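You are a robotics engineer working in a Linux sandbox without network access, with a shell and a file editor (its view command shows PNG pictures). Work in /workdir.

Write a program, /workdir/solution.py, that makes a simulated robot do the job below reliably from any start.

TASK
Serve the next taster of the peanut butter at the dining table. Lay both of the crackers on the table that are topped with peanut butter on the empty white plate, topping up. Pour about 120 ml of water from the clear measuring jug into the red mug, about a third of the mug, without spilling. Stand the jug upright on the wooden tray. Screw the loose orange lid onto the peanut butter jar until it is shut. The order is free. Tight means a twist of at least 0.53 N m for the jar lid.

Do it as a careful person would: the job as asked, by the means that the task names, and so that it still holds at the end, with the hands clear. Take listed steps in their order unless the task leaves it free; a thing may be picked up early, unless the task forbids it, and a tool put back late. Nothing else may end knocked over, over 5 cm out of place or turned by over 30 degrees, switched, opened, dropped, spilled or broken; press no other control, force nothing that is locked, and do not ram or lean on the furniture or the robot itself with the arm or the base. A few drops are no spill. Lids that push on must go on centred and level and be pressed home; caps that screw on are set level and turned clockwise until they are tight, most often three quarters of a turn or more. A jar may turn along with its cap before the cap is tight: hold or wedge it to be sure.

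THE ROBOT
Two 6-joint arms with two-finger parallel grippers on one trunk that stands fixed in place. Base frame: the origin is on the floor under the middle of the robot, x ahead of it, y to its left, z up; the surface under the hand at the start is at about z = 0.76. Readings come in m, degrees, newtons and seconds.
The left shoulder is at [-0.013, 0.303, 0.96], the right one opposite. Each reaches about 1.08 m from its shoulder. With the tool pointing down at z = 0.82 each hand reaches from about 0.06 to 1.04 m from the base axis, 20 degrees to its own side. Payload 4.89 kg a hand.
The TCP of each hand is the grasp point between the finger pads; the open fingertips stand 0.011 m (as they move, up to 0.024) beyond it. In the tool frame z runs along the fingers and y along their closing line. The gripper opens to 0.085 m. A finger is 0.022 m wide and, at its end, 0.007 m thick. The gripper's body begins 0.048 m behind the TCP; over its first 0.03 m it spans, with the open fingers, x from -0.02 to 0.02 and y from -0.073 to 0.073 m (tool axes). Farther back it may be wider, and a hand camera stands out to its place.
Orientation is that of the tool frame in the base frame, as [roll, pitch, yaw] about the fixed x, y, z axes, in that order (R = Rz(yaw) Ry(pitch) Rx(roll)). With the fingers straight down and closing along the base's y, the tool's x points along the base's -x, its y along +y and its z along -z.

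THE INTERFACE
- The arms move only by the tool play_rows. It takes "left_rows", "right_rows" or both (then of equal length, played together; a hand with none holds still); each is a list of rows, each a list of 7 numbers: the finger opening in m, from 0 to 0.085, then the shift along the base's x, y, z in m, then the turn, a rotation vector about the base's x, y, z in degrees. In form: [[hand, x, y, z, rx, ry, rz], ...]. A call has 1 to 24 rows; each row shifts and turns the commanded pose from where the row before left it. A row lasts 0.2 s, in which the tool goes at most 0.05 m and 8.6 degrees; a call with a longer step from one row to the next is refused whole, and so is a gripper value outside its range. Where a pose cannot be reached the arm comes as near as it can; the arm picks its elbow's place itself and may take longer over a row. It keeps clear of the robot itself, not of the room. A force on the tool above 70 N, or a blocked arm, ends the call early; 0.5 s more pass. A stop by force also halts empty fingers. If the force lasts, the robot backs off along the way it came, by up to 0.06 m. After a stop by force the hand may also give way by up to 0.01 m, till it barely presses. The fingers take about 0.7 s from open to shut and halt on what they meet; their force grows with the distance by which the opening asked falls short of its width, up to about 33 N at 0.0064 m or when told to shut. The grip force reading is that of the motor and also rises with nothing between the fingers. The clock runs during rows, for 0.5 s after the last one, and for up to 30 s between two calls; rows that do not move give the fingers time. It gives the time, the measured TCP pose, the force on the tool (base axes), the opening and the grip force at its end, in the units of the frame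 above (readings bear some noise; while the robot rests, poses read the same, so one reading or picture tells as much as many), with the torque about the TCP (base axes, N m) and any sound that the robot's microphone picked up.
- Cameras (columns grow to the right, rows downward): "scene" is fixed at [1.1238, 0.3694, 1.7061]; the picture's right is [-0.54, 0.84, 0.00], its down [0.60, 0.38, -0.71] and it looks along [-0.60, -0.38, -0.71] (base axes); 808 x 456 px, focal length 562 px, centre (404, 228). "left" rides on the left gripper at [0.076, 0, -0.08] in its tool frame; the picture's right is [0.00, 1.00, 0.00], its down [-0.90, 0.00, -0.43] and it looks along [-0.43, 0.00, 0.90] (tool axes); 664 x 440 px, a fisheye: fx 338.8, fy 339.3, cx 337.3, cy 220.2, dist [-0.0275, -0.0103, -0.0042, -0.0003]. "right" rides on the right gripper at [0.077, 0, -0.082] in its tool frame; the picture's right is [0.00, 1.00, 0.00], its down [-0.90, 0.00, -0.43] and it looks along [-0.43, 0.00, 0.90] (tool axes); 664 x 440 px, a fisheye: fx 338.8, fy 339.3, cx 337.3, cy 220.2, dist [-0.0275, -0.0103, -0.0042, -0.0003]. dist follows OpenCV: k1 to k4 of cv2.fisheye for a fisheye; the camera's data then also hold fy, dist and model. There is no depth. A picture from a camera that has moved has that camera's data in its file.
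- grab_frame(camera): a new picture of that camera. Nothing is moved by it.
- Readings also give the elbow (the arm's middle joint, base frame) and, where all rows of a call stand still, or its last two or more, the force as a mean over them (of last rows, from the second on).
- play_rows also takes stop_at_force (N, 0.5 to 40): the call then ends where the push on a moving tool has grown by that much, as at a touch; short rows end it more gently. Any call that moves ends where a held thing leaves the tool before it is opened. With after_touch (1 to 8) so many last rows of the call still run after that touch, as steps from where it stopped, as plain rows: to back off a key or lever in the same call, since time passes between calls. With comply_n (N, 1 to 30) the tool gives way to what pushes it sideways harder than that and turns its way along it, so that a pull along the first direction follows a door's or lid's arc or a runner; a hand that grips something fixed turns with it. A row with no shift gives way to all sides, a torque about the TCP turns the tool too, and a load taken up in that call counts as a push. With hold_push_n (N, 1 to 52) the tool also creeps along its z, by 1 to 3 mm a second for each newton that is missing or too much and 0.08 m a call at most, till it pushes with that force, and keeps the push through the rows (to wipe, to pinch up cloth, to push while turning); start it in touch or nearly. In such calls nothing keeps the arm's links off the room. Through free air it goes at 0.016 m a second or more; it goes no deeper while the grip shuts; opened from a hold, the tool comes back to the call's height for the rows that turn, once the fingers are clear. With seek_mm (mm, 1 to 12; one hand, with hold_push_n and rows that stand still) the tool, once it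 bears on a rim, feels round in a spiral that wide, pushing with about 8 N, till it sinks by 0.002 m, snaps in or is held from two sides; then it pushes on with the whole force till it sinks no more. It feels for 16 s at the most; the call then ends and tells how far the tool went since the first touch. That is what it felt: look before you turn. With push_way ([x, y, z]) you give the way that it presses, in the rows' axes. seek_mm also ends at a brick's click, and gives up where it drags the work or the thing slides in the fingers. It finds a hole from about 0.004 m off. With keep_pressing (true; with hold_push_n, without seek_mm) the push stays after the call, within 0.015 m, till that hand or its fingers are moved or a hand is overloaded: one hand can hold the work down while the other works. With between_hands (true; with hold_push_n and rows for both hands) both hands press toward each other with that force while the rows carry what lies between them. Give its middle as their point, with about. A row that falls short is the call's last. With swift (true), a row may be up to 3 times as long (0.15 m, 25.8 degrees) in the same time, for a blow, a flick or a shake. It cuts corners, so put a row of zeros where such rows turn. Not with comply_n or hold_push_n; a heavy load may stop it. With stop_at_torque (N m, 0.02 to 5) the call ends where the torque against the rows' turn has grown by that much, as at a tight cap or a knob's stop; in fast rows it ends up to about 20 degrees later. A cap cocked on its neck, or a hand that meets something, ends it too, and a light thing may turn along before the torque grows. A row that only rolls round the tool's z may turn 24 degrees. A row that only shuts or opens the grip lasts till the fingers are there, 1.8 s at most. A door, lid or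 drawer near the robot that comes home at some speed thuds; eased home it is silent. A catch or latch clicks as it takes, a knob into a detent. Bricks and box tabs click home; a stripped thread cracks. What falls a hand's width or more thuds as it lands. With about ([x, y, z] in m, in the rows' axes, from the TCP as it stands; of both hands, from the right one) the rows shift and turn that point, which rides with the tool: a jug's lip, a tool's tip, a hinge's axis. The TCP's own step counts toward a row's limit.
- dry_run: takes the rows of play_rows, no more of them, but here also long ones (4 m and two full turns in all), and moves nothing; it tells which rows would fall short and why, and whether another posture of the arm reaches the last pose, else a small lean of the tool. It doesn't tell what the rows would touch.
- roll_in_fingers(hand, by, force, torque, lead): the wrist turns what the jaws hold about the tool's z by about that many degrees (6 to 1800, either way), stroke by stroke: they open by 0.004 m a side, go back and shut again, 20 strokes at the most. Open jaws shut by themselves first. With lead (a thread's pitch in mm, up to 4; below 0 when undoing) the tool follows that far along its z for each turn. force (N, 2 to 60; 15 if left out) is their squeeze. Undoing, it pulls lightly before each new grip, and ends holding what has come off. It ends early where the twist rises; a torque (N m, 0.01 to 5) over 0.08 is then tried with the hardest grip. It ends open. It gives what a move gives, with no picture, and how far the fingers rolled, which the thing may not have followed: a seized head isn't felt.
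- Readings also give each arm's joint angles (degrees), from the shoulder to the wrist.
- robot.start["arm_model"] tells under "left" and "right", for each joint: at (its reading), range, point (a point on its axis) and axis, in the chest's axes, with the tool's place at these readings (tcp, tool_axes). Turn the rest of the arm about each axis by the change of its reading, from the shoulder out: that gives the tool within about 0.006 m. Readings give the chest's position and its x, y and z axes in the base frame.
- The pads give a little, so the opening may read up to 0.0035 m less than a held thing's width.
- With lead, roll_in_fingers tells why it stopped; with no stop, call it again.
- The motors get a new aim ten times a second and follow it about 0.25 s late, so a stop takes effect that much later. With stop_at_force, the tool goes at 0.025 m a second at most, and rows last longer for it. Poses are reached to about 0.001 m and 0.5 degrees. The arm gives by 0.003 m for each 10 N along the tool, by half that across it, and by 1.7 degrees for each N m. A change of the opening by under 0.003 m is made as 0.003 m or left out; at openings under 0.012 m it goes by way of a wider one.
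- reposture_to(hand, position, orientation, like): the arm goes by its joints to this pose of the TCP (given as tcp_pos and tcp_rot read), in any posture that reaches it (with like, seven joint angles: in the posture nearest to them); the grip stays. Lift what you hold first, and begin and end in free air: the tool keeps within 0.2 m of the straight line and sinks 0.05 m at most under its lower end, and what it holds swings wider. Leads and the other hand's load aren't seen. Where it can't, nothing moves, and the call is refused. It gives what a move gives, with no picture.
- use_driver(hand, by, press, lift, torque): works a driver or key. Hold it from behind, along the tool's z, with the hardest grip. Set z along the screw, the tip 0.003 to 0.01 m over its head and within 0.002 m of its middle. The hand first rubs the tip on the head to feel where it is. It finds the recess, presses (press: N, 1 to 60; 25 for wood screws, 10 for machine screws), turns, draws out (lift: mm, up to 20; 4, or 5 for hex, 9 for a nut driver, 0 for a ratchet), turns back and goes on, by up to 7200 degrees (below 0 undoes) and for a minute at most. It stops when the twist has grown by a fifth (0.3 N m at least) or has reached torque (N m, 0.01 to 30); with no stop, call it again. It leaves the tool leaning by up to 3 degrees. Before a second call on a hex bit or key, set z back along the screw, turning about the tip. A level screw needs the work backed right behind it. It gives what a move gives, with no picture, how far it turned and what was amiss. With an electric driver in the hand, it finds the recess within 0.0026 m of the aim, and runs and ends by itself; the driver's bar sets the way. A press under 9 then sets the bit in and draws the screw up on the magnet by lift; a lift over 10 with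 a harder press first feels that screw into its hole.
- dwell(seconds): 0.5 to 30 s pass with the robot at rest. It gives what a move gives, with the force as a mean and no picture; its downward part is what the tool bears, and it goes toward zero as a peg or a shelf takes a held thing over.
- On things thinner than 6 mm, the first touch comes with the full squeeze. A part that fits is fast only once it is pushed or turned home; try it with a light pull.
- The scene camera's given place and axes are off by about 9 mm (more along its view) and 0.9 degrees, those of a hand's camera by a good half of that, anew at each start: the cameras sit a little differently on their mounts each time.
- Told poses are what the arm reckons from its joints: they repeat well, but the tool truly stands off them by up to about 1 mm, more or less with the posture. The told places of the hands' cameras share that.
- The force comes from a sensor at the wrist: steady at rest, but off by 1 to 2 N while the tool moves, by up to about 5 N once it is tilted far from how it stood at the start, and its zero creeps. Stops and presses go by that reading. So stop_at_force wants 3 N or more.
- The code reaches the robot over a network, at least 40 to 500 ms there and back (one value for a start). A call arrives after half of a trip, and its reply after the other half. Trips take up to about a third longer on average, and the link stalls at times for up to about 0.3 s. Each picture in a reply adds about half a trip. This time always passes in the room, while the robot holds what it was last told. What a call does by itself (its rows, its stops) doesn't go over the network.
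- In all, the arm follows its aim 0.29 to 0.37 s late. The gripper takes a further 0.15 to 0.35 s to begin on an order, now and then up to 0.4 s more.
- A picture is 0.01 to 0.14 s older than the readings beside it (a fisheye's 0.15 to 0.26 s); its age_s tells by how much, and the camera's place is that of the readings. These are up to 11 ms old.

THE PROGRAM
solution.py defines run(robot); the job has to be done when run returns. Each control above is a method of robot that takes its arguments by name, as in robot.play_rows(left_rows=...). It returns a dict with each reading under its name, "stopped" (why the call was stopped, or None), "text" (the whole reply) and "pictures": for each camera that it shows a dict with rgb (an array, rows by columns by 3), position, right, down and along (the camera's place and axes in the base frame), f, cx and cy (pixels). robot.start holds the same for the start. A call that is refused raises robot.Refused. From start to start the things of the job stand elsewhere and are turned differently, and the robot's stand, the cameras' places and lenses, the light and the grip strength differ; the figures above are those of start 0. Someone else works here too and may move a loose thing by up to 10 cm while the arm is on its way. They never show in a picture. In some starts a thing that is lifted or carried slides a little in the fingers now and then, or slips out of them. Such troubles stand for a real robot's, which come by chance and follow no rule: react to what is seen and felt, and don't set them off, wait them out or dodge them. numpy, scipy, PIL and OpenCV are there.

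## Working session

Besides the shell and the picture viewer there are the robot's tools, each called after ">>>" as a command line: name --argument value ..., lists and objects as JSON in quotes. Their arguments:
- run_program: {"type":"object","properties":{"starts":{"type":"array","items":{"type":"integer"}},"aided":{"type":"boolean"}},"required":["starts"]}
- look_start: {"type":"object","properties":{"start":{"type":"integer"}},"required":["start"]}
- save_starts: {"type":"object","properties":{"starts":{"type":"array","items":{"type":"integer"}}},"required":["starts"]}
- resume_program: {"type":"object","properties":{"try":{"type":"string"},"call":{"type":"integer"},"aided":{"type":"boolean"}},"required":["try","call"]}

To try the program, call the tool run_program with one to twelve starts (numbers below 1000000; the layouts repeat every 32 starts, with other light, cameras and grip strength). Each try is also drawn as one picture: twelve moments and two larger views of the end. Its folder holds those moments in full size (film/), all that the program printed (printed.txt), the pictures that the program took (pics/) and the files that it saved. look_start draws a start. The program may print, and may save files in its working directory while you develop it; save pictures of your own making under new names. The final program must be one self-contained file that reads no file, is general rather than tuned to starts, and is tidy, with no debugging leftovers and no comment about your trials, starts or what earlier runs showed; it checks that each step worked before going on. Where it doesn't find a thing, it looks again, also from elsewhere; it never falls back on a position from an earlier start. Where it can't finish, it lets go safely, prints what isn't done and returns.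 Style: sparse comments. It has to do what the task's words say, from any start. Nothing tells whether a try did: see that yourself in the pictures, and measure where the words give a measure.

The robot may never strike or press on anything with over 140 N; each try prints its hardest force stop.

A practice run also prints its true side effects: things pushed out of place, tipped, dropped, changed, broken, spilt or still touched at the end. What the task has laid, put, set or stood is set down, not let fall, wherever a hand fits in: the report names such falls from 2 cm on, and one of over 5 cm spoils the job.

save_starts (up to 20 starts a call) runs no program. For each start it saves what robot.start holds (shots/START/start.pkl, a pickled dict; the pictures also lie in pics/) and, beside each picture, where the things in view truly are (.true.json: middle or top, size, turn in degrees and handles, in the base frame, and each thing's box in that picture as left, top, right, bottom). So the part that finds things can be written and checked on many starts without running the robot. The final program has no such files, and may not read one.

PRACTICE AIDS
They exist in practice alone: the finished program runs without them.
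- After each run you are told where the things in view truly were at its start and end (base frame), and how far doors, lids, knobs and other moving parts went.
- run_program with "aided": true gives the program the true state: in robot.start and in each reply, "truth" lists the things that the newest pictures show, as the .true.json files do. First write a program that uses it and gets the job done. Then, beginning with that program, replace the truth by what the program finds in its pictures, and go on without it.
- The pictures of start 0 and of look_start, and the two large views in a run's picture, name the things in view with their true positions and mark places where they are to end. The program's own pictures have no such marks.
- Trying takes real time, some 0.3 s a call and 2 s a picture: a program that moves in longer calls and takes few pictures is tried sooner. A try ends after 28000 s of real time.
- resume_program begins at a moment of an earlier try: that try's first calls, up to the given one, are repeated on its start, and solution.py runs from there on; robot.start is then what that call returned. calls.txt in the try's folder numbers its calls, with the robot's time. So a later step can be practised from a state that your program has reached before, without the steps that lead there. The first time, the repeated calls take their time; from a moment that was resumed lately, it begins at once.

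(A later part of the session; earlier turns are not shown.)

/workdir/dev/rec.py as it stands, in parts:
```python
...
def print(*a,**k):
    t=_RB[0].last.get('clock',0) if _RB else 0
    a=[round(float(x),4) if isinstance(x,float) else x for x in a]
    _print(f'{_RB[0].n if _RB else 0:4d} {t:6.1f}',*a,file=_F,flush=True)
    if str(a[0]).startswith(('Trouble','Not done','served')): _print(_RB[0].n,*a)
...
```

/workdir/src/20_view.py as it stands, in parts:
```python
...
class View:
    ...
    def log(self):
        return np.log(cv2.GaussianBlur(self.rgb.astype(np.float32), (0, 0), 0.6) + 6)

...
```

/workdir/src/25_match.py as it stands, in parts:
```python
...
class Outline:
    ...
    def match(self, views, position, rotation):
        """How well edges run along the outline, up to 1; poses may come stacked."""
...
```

>>> run_program --starts '[3,5,7]' --aided true

```text
start 3: the program ran to its end; ended at 686 s after 403 calls; force stops 0; side effects: none; picture: runs/018_start3/film.png
truly, at the start (base frame, m): topped cracker middle [0.499, -0.4, 0.762], turned 133.0 degrees; snack plate middle [0.62, -0.08, 0.77], turned 180.0 degrees; topped cracker middle [0.523, -0.484, 0.762], turned -170.0 degrees; measuring jug middle [0.372, -0.156, 0.832], turned -98.0 degrees; mug middle [0.323, 0.181, 0.807], turned 131.0 degrees; wooden tray middle [0.349, 0.417, 0.791], turned -177.0 degrees; peanut butter jar middle [0.639, -0.548, 0.808], turned -63.0 degrees; mini pumpkin middle [0.39, -0.728, 0.957], turned -160.0 degrees; frozen button middle [0.443, -0.674, 0.837], slid to -0.0 (shut 0.0, open 0.002); peanut butter dollop middle [0.524, -0.484, 0.768]; pine cone middle [0.629, -0.709, 0.943], turned -160.0 degrees; peanut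 butter dollop middle [0.498, -0.399, 0.769]; pepper shaker cap middle [0.603, -0.682, 0.864], turned 180.0 degrees; reheat button middle [0.443, -0.674, 0.813], slid to -0.0 (shut 0.0, open 0.002); browning dial middle [0.371, -0.656, 0.809], turned to 100.0 degrees (shut 0.0, open 250.0); cancel button middle [0.443, -0.674, 0.789], slid to -0.0 (shut 0.0, open 0.002)
truly, at the end (base frame, m): topped cracker middle [0.499, -0.4, 0.762], turned 133.0 degrees; snack plate middle [0.62, -0.08, 0.77], turned 180.0 degrees; topped cracker middle [0.523, -0.484, 0.762], turned -170.0 degrees; measuring jug middle [0.384, -0.081, 0.832], turned -4.0 degrees; mug middle [0.323, 0.181, 0.807], turned 131.0 degrees; wooden tray middle [0.349, 0.417, 0.791], turned -177.0 degrees; peanut butter jar middle [0.637, -0.55, 0.808], turned -60.0 degrees; salt shaker cap middle [0.663, -0.682, 0.864], turned 180.0 degrees; pepper shaker cap middle [0.603, -0.682, 0.864], turned 180.0 degrees; salt shaker middle [0.663, -0.682, 0.826], turned 180.0 degrees; pepper shaker middle [0.603, -0.682, 0.826], turned 180.0 degrees; peanut butter dollop middle [0.524, -0.484, 0.768]; pine cone middle [0.629, -0.709, 0.943], turned -160.0 degrees; cruet stand middle [0.634, -0.712, 0.828], turned 180.0 degrees; oil cruet cap middle [0.665, -0.742, 0.864], turned 180.0 degrees; vinegar cruet cap middle [0.605, -0.742, 0.864], turned 180.0 degrees
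truly, parts that move: frozen button slides from 0 (shut) to 2 (open) mm: -0 at the start, -0 to -0 on the way, -0 at the end; reheat button slides from 0 (shut) to 2 (open) mm: -0 at the start, -0 to -0 on the way, -0 at the end; browning dial turns from 0 (shut) to 250 (open) degrees: 100 at the start, 100 to 100 on the way, 100 at the end; cancel button slides from 0 (shut) to 2 (open) mm: -0 at the start, -0 to -0 on the way, -0 at the end; brew button slides from 0 (shut) to 2 (open) mm: -0 at the start, -0 to -0 on the way, -0 at the end; coffee maker lid turns from 0 (shut) to 100 (open) degrees: -0 at the start, -0 to -0 on the way, -0 at the end; stop button slides from 0 (shut) to 2 (open) mm: -0 at the start, -0 to -0 on the way, -0 at the end

start 5: the program ran to its end; ended at 665 s after 404 calls; force stops 0; side effects: none; picture: runs/018_start5/film.png
truly, at the start (base frame, m): topped cracker middle [0.611, -0.46, 0.762], turned -159.0 degrees; snack plate middle [0.67, -0.03, 0.77], turned 180.0 degrees; topped cracker middle [0.589, -0.37, 0.762], turned -165.0 degrees; measuring jug middle [0.413, -0.218, 0.832], turned 101.0 degrees; mug middle [0.377, 0.124, 0.807], turned -15.0 degrees; wooden tray middle [0.451, 0.334, 0.791], turned -6.0 degrees; peanut butter jar middle [0.887, -0.197, 0.808], turned 35.0 degrees; pine cone middle [0.679, -0.659, 0.943], turned -160.0 degrees; brew button middle [0.87, -0.612, 1.02], slid to -0.0 (shut 0.0, open 0.002); pepper shaker cap middle [0.653, -0.632, 0.864], turned 180.0 degrees; salt shaker cap middle [0.713, -0.632, 0.864], turned 180.0 degrees; stop button middle [0.896, -0.611, 1.002], slid to -0.0 (shut 0.0, open 0.002); painted pumpkin middle [0.642, -0.768, 0.983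], turned 180.0 degrees; mini pumpkin middle [0.44, -0.678, 0.957], turned -160.0 degrees; vinegar cruet cap middle [0.655, -0.692, 0.864], turned 180.0 degrees; strong button middle [0.914, -0.613, 1.002], slid to -0.0 (shut 0.0, open 0.002)
truly, at the end (base frame, m): topped cracker middle [0.611, -0.46, 0.762], turned -159.0 degrees; snack plate middle [0.67, -0.03, 0.77], turned 180.0 degrees; topped cracker middle [0.589, -0.37, 0.762], turned -165.0 degrees; measuring jug middle [0.399, -0.085, 0.832], turned -4.0 degrees; mug middle [0.377, 0.124, 0.807], turned -15.0 degrees; wooden tray middle [0.451, 0.334, 0.791], turned -6.0 degrees; peanut butter jar middle [0.894, -0.202, 0.808], turned 34.0 degrees; tasting card middle [0.72, -0.268, 0.76], its own corners [[0.816, -0.222, 0.76], [0.647, -0.19, 0.76], [0.624, -0.314, 0.76], [0.793, -0.346, 0.76]], 100% lying open; jar lid middle [0.649, -0.206, 0.77], turned 180.0 degrees; teaspoon middle [0.812, 0.14, 0.767], turned -92.0 degrees; teaspoon middle [0.755, 0.135, 0.767], turned -85.0 degrees; peanut butter dollop middle [0.59, -0.37, 0.768]; slice of bread middle [0.958, 0.165, 0.773]; bread plate middle [0.958, 0.165, 0.77], turned 180.0 degrees; peanut butter dollop middle [0.61, -0.461, 0.769]; stop button middle [0.896, -0.611, 1.002], slid to -0.0 (shut 0.0, open 0.002)
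truly, parts that move: brew button slides from 0 (shut) to 2 (open) mm: -0 at the start, -0 to -0 on the way, -0 at the end; stop button slides from 0 (shut) to 2 (open) mm: -0 at the start, -0 to -0 on the way, -0 at the end; strong button slides from 0 (shut) to 2 (open) mm: -0 at the start, -0 to -0 on the way, -0 at the end; coffee maker lid turns from 0 (shut) to 100 (open) degrees: -0 at the start, -0 to -0 on the way, -0 at the end; frozen button slides from 0 (shut) to 2 (open) mm: -0 at the start, -0 to -0 on the way, -0 at the end; browning dial turns from 0 (shut) to 250 (open) degrees: 100 at the start, 100 to 100 on the way, 100 at the end; reheat button slides from 0 (shut) to 2 (open) mm: -0 at the start, -0 to -0 on the way, -0 at the end; cancel button slides from 0 (shut) to 2 (open) mm: -0 at the start, -0 to -0 on the way, -0 at the end

start 7: the program ran to its end; ended at 588 s after 402 calls; force stops 0; side effects: none; picture: runs/018_start7/film.png
truly, at the start (base frame, m): topped cracker middle [0.636, -0.4, 0.762], turned 159.0 degrees; snack plate middle [0.67, -0.03, 0.77], turned 180.0 degrees; topped cracker middle [0.566, -0.208, 0.762], turned -172.0 degrees; measuring jug middle [0.341, -0.149, 0.832], turned -3.0 degrees; mug middle [0.347, 0.114, 0.807], turned -80.0 degrees; wooden tray middle [0.426, 0.371, 0.791], turned 158.0 degrees; peanut butter jar middle [0.749, -0.237, 0.808], turned -67.0 degrees; mini pumpkin middle [0.44, -0.678, 0.957], turned -160.0 degrees; pine cone middle [0.679, -0.659, 0.943], turned -160.0 degrees; frozen button middle [0.493, -0.624, 0.837], slid to -0.0 (shut 0.0, open 0.002); silk flower bunch middle [0.424, -0.805, 1.049], turned 180.0 degrees; pepper shaker cap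 middle [0.653, -0.632, 0.864], turned 180.0 degrees; browning dial middle [0.42, -0.607, 0.809], turned to 100.0 degrees (shut 0.0, open 250.0); reheat button middle [0.493, -0.624, 0.813], slid to -0.0 (shut 0.0, open 0.002); peanut butter dollop middle [0.635, -0.4, 0.769]; mug middle [0.735, 0.305, 0.807], turned 150.0 degrees
truly, at the end (base frame, m): topped cracker middle [0.636, -0.4, 0.762], turned 159.0 degrees; snack plate middle [0.67, -0.03, 0.77], turned 180.0 degrees; topped cracker middle [0.566, -0.208, 0.762], turned -172.0 degrees; measuring jug middle [0.385, -0.073, 0.832], turned -5.0 degrees; mug middle [0.347, 0.114, 0.807], turned -80.0 degrees; wooden tray middle [0.426, 0.371, 0.791], turned 158.0 degrees; peanut butter jar middle [0.748, -0.231, 0.808], turned -72.0 degrees; tasting card middle [0.721, -0.267, 0.76], its own corners [[0.817, -0.22, 0.76], [0.647, -0.19, 0.76], [0.626, -0.314, 0.76], [0.795, -0.344, 0.76]], 100% lying open; jar lid middle [0.649, -0.206, 0.77], turned -180.0 degrees; peanut butter dollop middle [0.567, -0.209, 0.768]; peanut butter dollop middle [0.635, -0.4, 0.769]; teaspoon middle [0.755, 0.135, 0.767], turned -85.0 degrees; teaspoon middle [0.812, 0.14, 0.767], turned -92.0 degrees; salt shaker cap middle [0.713, -0.632, 0.864], turned 180.0 degrees; salt shaker middle [0.713, -0.632, 0.826], turned 180.0 degrees; pepper shaker cap middle [0.653, -0.632, 0.864], turned 180.0 degrees
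truly, parts that move: frozen button slides from 0 (shut) to 2 (open) mm: -0 at the start, -0 to -0 on the way, -0 at the end; browning dial turns from 0 (shut) to 250 (open) degrees: 100 at the start, 100 to 100 on the way, 100 at the end; reheat button slides from 0 (shut) to 2 (open) mm: -0 at the start, -0 to -0 on the way, -0 at the end; cancel button slides from 0 (shut) to 2 (open) mm: -0 at the start, -0 to -0 on the way, -0 at the end; brew button slides from 0 (shut) to 2 (open) mm: -0 at the start, -0 to -0 on the way, -0 at the end; coffee maker lid turns from 0 (shut) to 100 (open) degrees: -0 at the start, -0 to -0 on the way, -0 at the end
```

```bash
cd /workdir; python3 - <<'E'
import re
for s in (3,5,7):
    print('==',s); row=''
    for l in open(f'runs/018_start{s}/log.txt'):
        m=re.match(r'\s*\d+\s+[\d.]+\s+(.*?) \[\s*(\S+)\s+(\S+)\s+(\S+?)\s*\] (\S+) tilt (\d+) w (\S+) g (\S+)',l)
        if not m:
            if 'feel jug' in l or 'took' in l: print(l.strip())
            continue
        if 'gripped' in m[1]: print(row); row=f'g{m[8]} '
        row+=f"|{m[1][:3]} {m[2][:-1]},{m[3][:-1]},{m[4][:-1]} y{m[5]} t{m[6]} w{float(m[7])*1e3:.1f} "
    print(row)
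E
```

```text
== 3
27   54.3 took jug right yaw 174 lean 4 w 0.0487 h 0.1492
31   67.1 feel jug True h 0.1266 foot 0.0072

g30.1 |gri -30,-81,14 y-88 t0 w10.1 |lif -33,-80,15 y-89 t3 w9.5 |out -33,-80,17 y-92 t5 w10.1 |bac -34,-80,17 y-92 t5 w10.1 |dow -33,-80,16 y-91 t5 w9.5 |fre -37,-87,67 y-91 t0 w34.4 
g30.0 |gri -28,-80,17 y-85 t0 w10.1 |lif -31,-80,18 y-86 t3 w10.1 |out -31,-79,18 y-86 t3 w10.1 |bac -31,-80,19 y-86 t3 w10.1 |dow -35,-80,20 y-85 t3 w10.1 |fre -38,-86,72 y-90 t0 w34.4 
g29.5 |gri -29,-80,17 y-84 t0 w10.1 |lif -32,-80,20 y-86 t3 w10.1 |out -32,-79,20 y-86 t3 w10.1 |bac -33,-79,21 y-87 t3 w10.1 |dow -33,-79,21 y-86 t2 w10.1 |fre -34,-84,72 y-90 t0 w34.4 
g29.4 |gri -29,-79,16 y-84 t0 w10.1 |lif -31,-79,18 y-86 t3 w10.1 |out -31,-79,18 y-86 t3 w10.1 |bac -31,-79,18 y-86 t3 w10.1 |dow -31,-79,19 y-86 t2 w10.1 |fre -32,-84,69 y-90 t0 w34.4 
g30.1 |gri -29,-80,17 y-84 t0 w10.1 |lif -32,-79,18 y-86 t3 w10.1 |out -32,-80,18 y-86 t3 w10.1 |bac -31,-79,19 y-86 t3 w10.1 |dow -31,-79,19 y-86 t2 w10.1 |fre -32,-85,69 y-90 t0 w34.4 
g29.8 |gri -30,-80,16 y-84 t0 w10.1 |lif -31,-80,19 y-86 t3 w10.1 |out -32,-80,18 y-86 t3 w10.1 |bac -35,-80,21 y-86 t2 w10.1 |dow -35,-80,22 y-85 t2 w10.1 |fre -36,-84,72 y-89 t0 w34.4 
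g29.6 |gri -29,-81,16 y-85 t0 w10.1 |lif -32,-80,20 y-86 t3 w10.1 |out -32,-79,19 y-86 t3 w10.1 |bac -32,-80,19 y-86 t3 w10.1 |dow -32,-80,19 y-86 t3 w10.1 |fre -35,-84,71 y-90 t0 w34.4 
g30.0 |gri -28,-80,16 y-84 t0 w10.1 |lif -31,-80,18 y-86 t3 w10.1 |out -32,-79,19 y-86 t3 w10.1 |bac -31,-80,19 y-86 t3 w10.1 |dow -30,-80,19 y-86 t2 w10.1 |fre -32,-85,71 y-90 t0 w34.4 
g29.2 |jar 1,-0,18 y177 t0 w70.8 |lif 1,-1,18 y177 t0 w70.8 |out 1,-1,18 y177 t0 w70.8 |bac 1,-1,18 y177 t0 w70.8 |fre 1,-0,18 y177 t0 w85.1 
g30.0 |jar 1,0,19 y177 t0 w70.8 |lif 0,0,34 y179 t0 w70.8 |out -0,-0,35 y179 t0 w70.8 |bac 1,-1,35 y179 t0 w70.8 |fre 0,-0,34 y179 t0 w85.1 
g29.9 |jar -1,-0,19 y179 t0 w70.3 |lif -1,-0,18 y179 t0 w70.3 |out -1,-1,19 y179 t0 w70.3 |bac -0,-1,19 y179 t0 w70.3 |fre -2,-0,19 y179 t0 w84.8 
g30.0 |jar 1,0,18 y179 t0 w70.3 |lif 1,-0,18 y179 t0 w70.3 |out 0,-1,17 y179 t0 w70.3 |bac 1,-1,18 y179 t0 w70.3 |fre 1,-0,18 y179 t0 w84.8 
g29.2 |jar -1,-0,19 y179 t0 w70.0 |lif -1,-1,18 y179 t0 w70.0 |out -0,-1,18 y179 t0 w70.0 |bac -1,-1,18 y179 t0 w70.0 |fre -1,-0,19 y179 t0 w84.8 
g29.8 |jar 0,-1,18 y179 t0 w70.3 |lif 0,-1,18 y179 t0 w70.3 |out 1,-1,18 y179 t0 w70.3 |bac 0,-1,18 y179 t0 w70.3 |fre 0,-1,18 y179 t0 w84.8 
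g30.7 |jar 1,-1,19 y-180 t0 w70.0 |lif 0,-0,19 y-180 t0 w70.0 |out -0,-0,18 y-180 t0 w70.0 |bac -0,0,19 y-180 t0 w70.0 |fre 0,0,19 y-180 t0 w85.1 
g29.5 |jar -0,-0,18 y180 t0 w70.0 |lif 0,-0,18 y180 t0 w70.0 |out 0,-0,18 y180 t0 w70.0 |bac -0,-1,23 y180 t0 w70.0 |fre -0,-1,23 y180 t0 w84.8 
g29.9 |jar 0,-0,18 y-180 t0 w70.0 |lif 0,-1,18 y-180 t0 w70.0 |out 0,-0,18 y-180 t0 w70.0 |bac 1,-1,18 y-180 t0 w70.0 |fre 0,-0,18 y-180 t0 w85.1 
g29.0 |jar 1,-1,17 y-180 t0 w70.0 |lif 1,-1,17 y-180 t0 w70.0 |out 1,0,17 y-180 t0 w70.0 |bac 1,-0,17 y-180 t0 w70.0 |fre 1,-1,17 y-180 t0 w85.1 
== 5
27   52.8 took jug right yaw -170 lean 3 w 0.0483 h 0.1498
32   68.2 feel jug True h 0.1282 foot 0.0082

g23.6 |gri -30,-80,13 y-85 t0 w9.9 |lif -33,-79,15 y-87 t3 w9.9 |out -33,-79,14 y-87 t3 w9.9 |bac -33,-79,16 y-87 t3 w9.9 |dow -32,-79,14 y-86 t2 w9.5 |fre -34,-87,65 y-90 t0 w34.6 
g23.7 |gri -29,-80,17 y-85 t0 w9.9 |lif -32,-79,20 y-86 t3 w9.9 |out -32,-79,19 y-86 t3 w9.9 |bac -32,-79,19 y-86 t3 w9.9 |dow -31,-79,19 y-86 t2 w9.9 |fre -33,-84,69 y-90 t0 w34.6 
g23.3 |gri -29,-79,17 y-85 t0 w9.9 |lif -32,-79,18 y-86 t3 w9.9 |out -32,-80,17 y-86 t3 w9.9 |bac -32,-79,18 y-87 t3 w9.9 |dow -31,-79,18 y-87 t2 w9.9 |fre -33,-84,68 y-90 t0 w34.6 
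g23.8 |gri -30,-80,16 y-85 t0 w9.9 |lif -32,-79,18 y-86 t3 w9.9 |out -32,-80,18 y-86 t3 w9.9 |bac -32,-79,19 y-86 t3 w9.9 |dow -32,-79,18 y-86 t2 w9.9 |fre -34,-84,69 y-90 t0 w34.6 
g23.7 |gri -29,-80,16 y-85 t0 w9.9 |lif -32,-79,18 y-86 t3 w9.9 |out -32,-79,18 y-86 t3 w9.9 |bac -33,-79,28 y-91 t5 w10.3 |dow -33,-79,28 y-91 t5 w9.9 |fre -37,-82,79 y-86 t0 w33.4 
g23.5 |gri -30,-80,16 y-85 t0 w9.9 |lif -32,-79,17 y-86 t3 w9.9 |out -32,-79,18 y-86 t3 w9.9 |bac -33,-79,19 y-86 t3 w9.9 |dow -32,-79,18 y-86 t2 w9.9 |fre -33,-85,68 y-90 t0 w34.6 
g23.8 |gri -29,-79,17 y-83 t0 w9.9 |lif -31,-79,20 y-86 t3 w9.9 |out -32,-79,21 y-87 t3 w9.9 |bac -31,-79,21 y-87 t3 w9.9 |dow -31,-79,21 y-87 t2 w9.9 |fre -33,-83,72 y-90 t0 w34.6 
g23.8 |gri -30,-80,17 y-85 t0 w9.9 |lif -33,-79,18 y-86 t3 w9.9 |out -32,-80,18 y-86 t3 w9.9 |bac -32,-79,19 y-86 t3 w9.9 |dow -32,-79,19 y-86 t2 w9.9 |fre -34,-85,70 y-89 t0 w34.6 
g23.8 |jar -1,-0,19 y155 t0 w70.3 |lif -1,-0,18 y155 t0 w70.3 |out -1,-1,18 y155 t0 w70.3 |bac -0,-0,19 y155 t0 w70.3 |fre -1,-2,19 y155 t0 w85.1 
g24.0 |jar -1,-1,18 y155 t0 w70.3 |lif -0,-0,18 y155 t0 w70.3 |out -0,-0,18 y155 t0 w70.3 |bac 0,-0,18 y155 t0 w70.3 |fre 0,-1,18 y155 t0 w85.1 
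g23.7 |jar 0,-1,18 y154 t0 w69.9 |lif 1,-0,18 y154 t0 w69.9 |out 1,-1,18 y154 t0 w69.9 |bac 1,-0,18 y154 t0 w69.9 |fre -0,-1,18 y154 t0 w84.7 
g23.3 |jar 1,-1,18 y154 t0 w69.9 |lif 1,-0,18 y154 t0 w69.9 |out 1,-1,18 y154 t0 w69.9 |bac 2,-0,18 y154 t0 w69.9 |fre 1,-1,18 y154 t0 w84.7 
g23.4 |jar -1,-1,18 y154 t0 w69.9 |lif -0,-0,17 y154 t0 w69.9 |out -0,-0,18 y154 t0 w69.9 |bac -1,0,18 y154 t0 w69.9 |fre -1,-0,18 y154 t0 w84.7 
g23.8 |jar 0,-1,18 y154 t0 w69.9 |lif -0,-0,18 y154 t0 w69.9 |out -1,-0,18 y154 t0 w69.9 |bac 0,-1,18 y154 t0 w69.9 |fre -0,-1,18 y154 t0 w84.7 
g23.5 |jar -0,-1,19 y154 t0 w69.9 |lif -0,0,18 y154 t0 w69.9 |out -1,-0,18 y154 t0 w69.9 |bac 0,-1,19 y154 t0 w69.9 |fre 1,-0,18 y154 t0 w84.7 
g24.3 |jar -1,-1,18 y154 t0 w69.9 |lif -1,-1,18 y154 t0 w69.9 |out -1,-1,19 y154 t0 w69.9 |bac -0,-1,18 y154 t0 w69.9 |fre -1,0,18 y154 t0 w84.7 
g24.0 |jar 0,-0,18 y154 t0 w69.9 |lif -0,-1,18 y154 t0 w69.9 |out 0,-0,18 y154 t0 w69.9 |bac 1,-0,19 y154 t0 w69.9 |fre 0,-0,18 y154 t0 w84.7 
g23.4 |jar 0,-0,18 y154 t0 w69.9 |lif 0,-0,18 y154 t0 w69.9 |out -0,-1,17 y154 t0 w69.9 |bac 0,0,18 y154 t0 w69.9 |fre -0,-1,18 y154 t0 w84.7 
== 7
27   46.4 took jug right yaw 87 lean 4 w 0.0488 h 0.1499
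30   51.8 feel jug True h 0.1206 foot 0.0005

g31.8 |gri -30,-81,14 y-85 t0 w10.1 |lif -33,-81,14 y-85 t3 w10.1 |out -33,-81,15 y-86 t3 w10.1 |bac -33,-81,14 y-85 t3 w10.1 |dow -32,-81,14 y-85 t2 w9.7 |fre -35,-90,65 y-89 t0 w34.4 
g32.3 |gri -29,-81,18 y-84 t0 w10.1 |lif -30,-81,22 y-86 t3 w10.1 |out -30,-81,23 y-86 t3 w10.1 |bac -30,-81,21 y-86 t3 w10.1 |dow -30,-81,22 y-86 t2 w10.1 |fre -30,-84,72 y-88 t0 w34.4 
g31.9 |gri -29,-82,18 y-85 t0 w10.1 |lif -31,-81,20 y-86 t3 w10.1 |out -31,-81,19 y-86 t3 w10.1 |bac -31,-82,20 y-86 t2 w10.1 |dow -30,-81,19 y-86 t2 w10.1 |fre -31,-86,71 y-89 t0 w34.4 
g32.0 |gri -30,-81,19 y-83 t0 w10.1 |lif -33,-81,23 y-86 t3 w10.1 |out -33,-80,23 y-86 t3 w10.1 |bac -33,-81,23 y-86 t3 w10.1 |dow -33,-81,22 y-86 t2 w10.1 |fre -35,-85,74 y-90 t0 w34.4 
g32.2 |gri -28,-81,18 y-84 t0 w10.1 |lif -30,-81,20 y-85 t3 w10.1 |out -35,-81,22 y-86 t3 w10.1 |bac -34,-81,22 y-86 t3 w10.1 |dow -33,-81,22 y-86 t2 w10.1 |fre -35,-86,72 y-89 t0 w34.4 
g31.7 |gri -29,-81,18 y-84 t0 w10.1 |lif -32,-81,20 y-86 t2 w10.1 |out -32,-80,21 y-86 t3 w10.1 |bac -32,-81,21 y-86 t3 w10.1 |dow -31,-81,21 y-86 t2 w10.1 |fre -33,-85,72 y-90 t0 w34.4 
g31.8 |gri -29,-81,18 y-83 t0 w10.1 |lif -31,-81,21 y-86 t3 w10.1 |out -31,-81,21 y-86 t3 w10.1 |bac -31,-81,21 y-86 t3 w10.1 |dow -30,-81,21 y-85 t2 w10.1 |fre -32,-85,72 y-90 t0 w34.4 
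g31.7 |gri -29,-81,18 y-83 t0 w10.1 |lif -33,-81,22 y-86 t3 w10.1 |out -33,-80,22 y-86 t3 w10.1 |bac -35,-81,23 y-86 t3 w10.1 |dow -35,-81,23 y-86 t3 w10.1 |fre -37,-86,73 y-88 t0 w34.4 
g32.2 |jar 1,1,17 y83 t0 w71.2 |lif 2,1,17 y83 t0 w71.2 |out 2,1,17 y83 t0 w71.2 |bac 2,1,17 y83 t0 w71.2 |fre 1,1,18 y83 t0 w84.7 
g31.7 |jar -0,1,18 y82 t0 w71.2 |lif -0,1,18 y82 t0 w71.2 |out 1,2,18 y82 t0 w71.2 |bac 0,1,18 y82 t0 w71.2 |fre 1,1,19 y82 t0 w85.1 
g31.5 |jar -1,1,18 y82 t0 w71.2 |lif -1,1,18 y82 t0 w71.2 |out -1,1,18 y82 t0 w71.2 |bac -1,1,19 y78 t0 w70.5 |fre -1,1,19 y78 t0 w84.7 
g32.2 |jar -0,1,17 y78 t0 w69.9 |lif 0,1,17 y78 t0 w69.9 |out -0,1,17 y78 t0 w69.9 |bac -0,1,17 y78 t0 w69.9 |fre -1,-0,17 y78 t0 w85.1 
g32.2 |jar 0,1,17 y77 t0 w69.9 |lif -0,1,18 y77 t0 w69.9 |out -0,1,18 y77 t0 w69.9 |bac 0,1,18 y77 t0 w69.9 |fre 0,1,18 y77 t0 w85.1 
g31.6 |jar 1,1,18 y78 t0 w69.9 |lif 1,1,18 y78 t0 w69.9 |out 1,1,18 y78 t0 w69.9 |bac 1,1,18 y78 t0 w69.9 |fre 0,1,18 y78 t0 w85.1 
g31.8 |jar 1,1,16 y77 t0 w69.9 |lif -0,1,17 y77 t0 w69.9 |out 1,1,20 y77 t0 w69.9 |bac 0,2,20 y77 t0 w69.9 |fre -1,1,21 y77 t0 w84.7 
g31.8 |jar -0,1,18 y77 t0 w69.9 |lif -0,1,18 y77 t0 w69.9 |out 0,1,18 y77 t0 w69.9 |bac 0,0,19 y77 t0 w69.9 |fre 0,1,19 y77 t0 w84.7 
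g31.8 |jar 0,1,18 y77 t0 w69.9 |lif -0,1,18 y77 t0 w69.9 |out 0,1,18 y77 t0 w69.9 |bac -0,1,18 y77 t0 w69.9 |fre 0,1,18 y77 t0 w84.7 
g31.9 |jar 0,1,19 y77 t0 w69.9 |lif 0,1,18 y77 t0 w69.9 |out 1,1,18 y78 t0 w69.9 |bac -0,1,18 y78 t0 w69.9 |fre -0,1,19 y78 t0 w85.1 
```

```bash
cd /workdir; ls; wc -l src/*.py dev/*.py; cat build.sh; cat src/10_core.py
```

```text
__pycache__
build.sh
dev
out
pics
runs
shots
solution.py
src
start0
   322 src/10_core.py
   143 src/20_view.py
   123 src/25_match.py
   236 src/30_find.py
   273 src/40_table.py
   381 src/50_job.py
     7 dev/c1.py
    20 dev/c2.py
    17 dev/c3.py
    30 dev/c4.py
    28 dev/c5.py
    38 dev/c6.py
    25 dev/collect.py
    52 dev/data.py
    30 dev/e1.py
    39 dev/e10.py
    33 dev/e11.py
    31 dev/e2.py
    47 dev/e3.py
    50 dev/e4.py
    16 dev/e5.py
    48 dev/e6.py
    22 dev/e7.py
    10 dev/e8.py
    29 dev/e9.py
    21 dev/fake.py
    26 dev/fake2.py
    95 dev/fake3.py
    14 dev/k1.py
     3 dev/k2.py
    27 dev/k3.py
    39 dev/kin.py
    16 dev/l1.py
    15 dev/l2.py
    49 dev/lib0.py
    45 dev/lib1.py
    19 dev/map.py
    10 dev/mont.py
    11 dev/ms.py
    64 dev/rec.py
    15 dev/show.py
    10 dev/t1.py
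    12 dev/t2.py
    16 dev/tab.py
     9 dev/tr.py
    79 dev/vis0.py
  2645 total
#!/bin/bash
# build.sh dev|final [extra files]
cd /workdir; m=$1; shift
case $m in
 final) cat src/*.py > solution.py;;
 dev) cat src/*.py "$@" dev/rec.py > solution.py;;
 exp) cat src/[123]*.py "$@" dev/rec.py > solution.py;;
esac
python3 -m py_compile solution.py && wc -l solution.py
"""Serve the peanut butter taster: pour the water, lay the crackers, shut the jar.

Lengths are in metres and angles in degrees, in the robot's base frame.
"""
from functools import cached_property
from typing import NamedTuple

import cv2
import numpy as np
from scipy import ndimage
from scipy.optimize import least_squares, minimize
from scipy.spatial.transform import Rotation

TABLE = 0.76
UP = np.array([0.0, 0.0, 1.0])
OPEN = 0.085


class Trouble(Exception):
    """A step did not work."""


class OutOfReach(Trouble):
    """An arm has no way to do what it should."""


# ---------------------------------------------------------------- geometry

def turn(vector):
    return Rotation.from_rotvec(vector, degrees=True).as_matrix()


def turn_vector(R):
    return Rotation.from_matrix(R).as_rotvec(degrees=True)


def unit(v):
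    return np.asarray(v, float) / np.linalg.norm(v)


def heading(azimuth, elevation=0.0):
    a, e = np.radians(azimuth), np.radians(elevation)
    return np.stack([np.cos(a) * np.cos(e), np.sin(a) * np.cos(e), np.sin(e) + 0 * a], -1)


def azimuth_of(v):
    return np.degrees(np.arctan2(v[1], v[0]))


def wrap(angle, period=360):
    return (angle + period / 2) % period - period / 2


def apart(a, b):
    return np.hypot(a[0] - b[0], a[1] - b[1])


def at_height(p, height):
    return np.array([p[0], p[1], TABLE + height])


def frame(z, x):
    z = unit(z)
    x = unit(x - z * np.dot(x, z))
    return np.column_stack([x, np.cross(z, x), z])


def downward(yaw, lean=0.0):
    """Fingers down, camera toward yaw, leant about the closing line."""
    return frame(-UP, heading(yaw)) @ turn([0, lean, 0])


def swing_and_yaw(R):
    axis = np.cross(-UP, R[:, 2])
    sine = np.linalg.norm(axis)
    swing = axis / max(sine, 1e-9) * np.degrees(np.arctan2(sine, -R[2, 2]))
    return swing, azimuth_of(turn(-swing) @ R[:, 0])


class Pose(NamedTuple):
    position: np.ndarray
    rotation: np.ndarray

    def __matmul__(self, other):
        return Pose(self.position + self.rotation @ other.position, self.rotation @ other.rotation)

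    @property
    def inverse(self):
        return Pose(-self.position @ self.rotation, self.rotation.T)

    @property
    def height(self):
        return self.position[2] - TABLE

    def raised(self, by):
        return Pose(self.position + by * UP, self.rotation)

    def backed(self, by):
        return Pose(self.position - by * self.rotation[:, 2], self.rotation)


def standing(place, yaw=0.0, height=0.0):
    return Pose(at_height(place, height), turn(yaw * UP))


def overhead(place, height, yaw):
    return Pose(at_height(place, height), downward(yaw))


class Line:
    """A straight way between two poses; calling it with 0..1 gives a pose."""

    def __init__(self, start, goal, far_round=False):
        self.start, self.shift = start[0], goal[0] - start[0]
        self.swing, self.yaw = swing_and_yaw(start[1])
        swing, yaw = swing_and_yaw(goal[1])
        self.tip, self.spin = swing - self.swing, wrap(yaw - self.yaw)
        if far_round:
            self.spin -= np.copysign(360, self.spin)

    def __call__(self, s):
        return Pose(self.start + s * self.shift,
                    turn(self.swing + s * self.tip) @ downward(self.yaw + s * self.spin))

    def steps(self, shift, angle):
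        return max(np.linalg.norm(self.shift) / shift,
                   (np.linalg.norm(self.tip) + abs(self.spin)) / angle, 0.01)


def clearance(balls, posts):
    """Least gap between balls (x, y, z, radius) and upright posts (x, y, radius, top)."""
    b, p = np.asarray(balls)[:, None], np.asarray(posts)[None]
    side = np.linalg.norm(b[..., :2] - p[..., :2], axis=-1) - p[..., 2]
    above = b[..., 2] - p[..., 3]
    gap = np.where((side > 0) & (above > 0), np.hypot(side, above), np.maximum(side, above))
    return (gap - b[..., 3]).min()


# ---------------------------------------------------------------- arms

class Chain:
    """Kinematics of one arm."""
    JOINTS = [0, 1, 3, 4, 5, 6]

    def __init__(self, model, chest):
        self.rest, self.limits, self.points, self.axes = (
            np.array(model[key], float)[self.JOINTS] for key in ("at", "range", "point", "axis"))
        self.points += chest
        self.axes /= np.linalg.norm(self.axes, axis=1, keepdims=True)
        self.tcp = np.array(model["tcp"]) + chest
        self.tool = Rotation.from_matrix(np.array(model["tool_axes"]).T).as_matrix()

    def forward(self, q):
        R, t, points, axes = np.eye(3), np.zeros(3), [], []
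        for point, axis, step in zip(self.points, self.axes, turn(self.axes * (q - self.rest)[:, None])):
            points.append(R @ point + t)
            axes.append(R @ axis)
            t, R = t + R @ (point - step @ point), R @ step
        return R @ self.tcp + t, R @ self.tool, np.array(points), np.array(axes)

    def inverse(self, pose, q):
        for _ in range(25):
            p, R, points, axes = self.forward(q)
            error = np.r_[pose[0] - p, 0.3 * np.radians(turn_vector(pose[1] @ R.T))]
            if np.linalg.norm(error) < 3e-4:
                return q
            J = np.vstack([np.cross(axes, p - points).T, 0.3 * axes.T])
            step = np.degrees(np.linalg.solve(J.T @ J + 1e-5 * np.eye(6), J.T @ error))
            q = q + step * min(1, 20 / np.abs(step).max())
        return None

    def margin(self, q):
        """Degrees to the nearest joint stop or to the stretched or folded elbow."""
        return min((q - self.limits[:, 0]).min(), (self.limits[:, 1] - q).min(), q[2] - 10, 158 - q[2])

    def trace(self, poses, q):
        """The joint angles at each of these close poses, or None if one is out of reach."""
        angles = []
        for pose in poses:
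            before, q = q, self.inverse(pose, q)
            if (q is None or self.margin(q) < 1.5 or np.abs(q - before).max() > 45
                    or apart(pose[0], self.points[0]) < 0.25):
                return None
            angles.append(q)
        return angles

    def route(self, q, goal):
        """The straight way from joint angles q to a pose and the angles along it, or None."""
        start = self.forward(q)[:2]
        for far_round in (False, True):
            line = Line(start, goal, far_round)
            count = int(np.ceil(line.steps(0.04, 20)))
            angles = self.trace([line((i + 1) / count) for i in range(count)], q)
            if angles:
                return line, angles
        return None

    def balls(self, q, opening, load=()):
        """The forearm, wrist, camera and fingers as balls, with those of a load in the tool's frame."""
        p, R, points, _ = self.forward(q)
        y = opening / 2
        half = [(0.006, y + 0.003, 0.009, 0.006), (-0.006, y + 0.003, 0.009, 0.006),
                (0, y + 0.006, -0.012, 0.012), (0, y + 0.014, -0.036, 0.018), (0, 0.053, -0.065, 0.023)]
        hand = np.array(half + [(a, -b, c, r) for a, b, c, r in half] + [
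            (0, 0, -0.08, 0.032), (0, 0, -0.125, 0.045), (0, 0, -0.18, 0.045), (0, 0, -0.242, 0.055),
            (0.078, 0, -0.092, 0.03), *load])
        hand[:, :3] = p + hand[:, :3] @ R.T
        forearm = [np.r_[points[3] + s * (points[2] - points[3]), 0.055] for s in (0, 0.25, 0.5)]
        return np.vstack([hand, forearm, np.r_[points[4], 0.06]])


class Hand:
    """One arm with its gripper and camera. Both hands share the latest readings."""

    def __init__(self, robot, side, readings):
        self.robot, self.side, self.readings = robot, side, readings
        self.chain = Chain(robot.start["arm_model"][side], np.array(robot.start["chest position"]))
        self.opening = OPEN
        self.mount = np.zeros(6)
        self.load = None    # the thing that is carried
        self.grasp = None   # the tool's pose in that thing's frame

    def read(self, name):
        return np.array(self.readings[f"{self.side}_{name}"], float)

    @property
    def pose(self):
        return Pose(self.read("tcp_pos"), Rotation.from_euler("xyz", self.read("tcp_rot"), degrees=True).as_matrix())

    @property
    def yaw(self):
        return swing_and_yaw(self.pose.rotation)[1]

    @property
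    def joints(self):
        return self.read("joint angles")[Chain.JOINTS]

    @property
    def width(self):
        return float(self.read("grip_width"))

    def plan(self, poses, q=None):
        """The joint angles all along the straight ways through these poses, or None."""
        angles = [self.joints if q is None else q]
        for pose in poses:
            route = self.chain.route(angles[-1], pose)
            if route is None:
                return None
            angles += route[1]
        return angles[1:]

    def note(self, reply):
        self.readings.update(reply)
        if self.load:
            pose = self.pose @ self.grasp.inverse
            self.load.position, self.load.yaw = at_height(pose.position, 0), azimuth_of(pose.rotation[:, 0])

    def play(self, rows, **options):
        """Returns whether the touch or twist that was asked for stopped the rows."""
        rows = [[float(v) for v in row] for row in rows]
        reply = self.robot.play_rows(**{f"{self.side}_rows": rows}, **options)
        self.note(reply)
        self.opening = rows[-1][0]
        why = reply["stopped"]
        if self.load and ((why and "left the tool" in why) or self.width < self.load.span - 0.004):
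            lost, self.load = self.load, None
            raise Trouble(f"the {lost.name} slipped out of the {self.side} hand")
        if why and "asked" not in why and "seek_mm" not in options:
            raise Trouble(why)
        if not why and any("out of reach" in key for key in reply):
            raise Trouble(f"the {self.side} arm fell short")
        return bool(why)

    def sweep(self, way, steps, still=1, **options):
        """Follows way(0..1) in about so many rows, easing in and out."""
        calls = int(np.ceil(steps / 19))
        p, R = self.pose
        for call in range(calls):
            count = int(np.ceil(steps / calls)) + 2
            speed = np.minimum(np.minimum(np.arange(1, count + 1), np.arange(count, 0, -1)), 3)
            rows = []
            for s in (call + np.cumsum(speed) / speed.sum()) / calls:
                p1, R1 = way(s)
                rows.append([self.opening, *(p1 - p), *turn_vector(R1 @ R.T)])
                p, R = p1, R1
            if call == calls - 1:
                rows += [[self.opening] + [0] * 6] * still
            if self.play(rows, **options):
                return True
        return False

    def move(self, goal, pace=1.0, still=1, **options):
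        route = self.chain.route(self.joints, goal)
        if route is None:
            raise OutOfReach(f"the {self.side} arm cannot reach {np.round(goal.position, 2)}")
        line = Line(self.pose, goal, far_round=abs(route[0].spin - Line(self.pose, goal).spin) > 180)
        return self.sweep(line, line.steps(0.045 * pace, 8 * pace), still, **options)

    def approach(self, goal):
        """The last stretch to a grasp, on which nothing may be touched."""
        if self.move(goal, pace=0.2, stop_at_force=8):
            raise Trouble(f"the {self.side} fingers met something")

    def feel(self, depth, force):
        """Creeps down until something is touched; returns whether it was."""
        count = int(np.clip(np.ceil(depth / 0.003), 1, 24))
        return self.play([[self.opening, 0, 0, -depth / count, 0, 0, 0]] * count, stop_at_force=force)

    def grip(self, opening):
        self.play([[opening] + [0] * 6] * 3)
        return self.width

    def release(self, opening=OPEN):
        self.load = None
        self.grip(opening)

    def wait(self, seconds=0.5):
        self.note(self.robot.dwell(seconds=seconds))

    def look(self):
        self.wait()
        return View(self.robot.grab_frame(camera=self.side)["pictures"][self.side], self.mount)
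```

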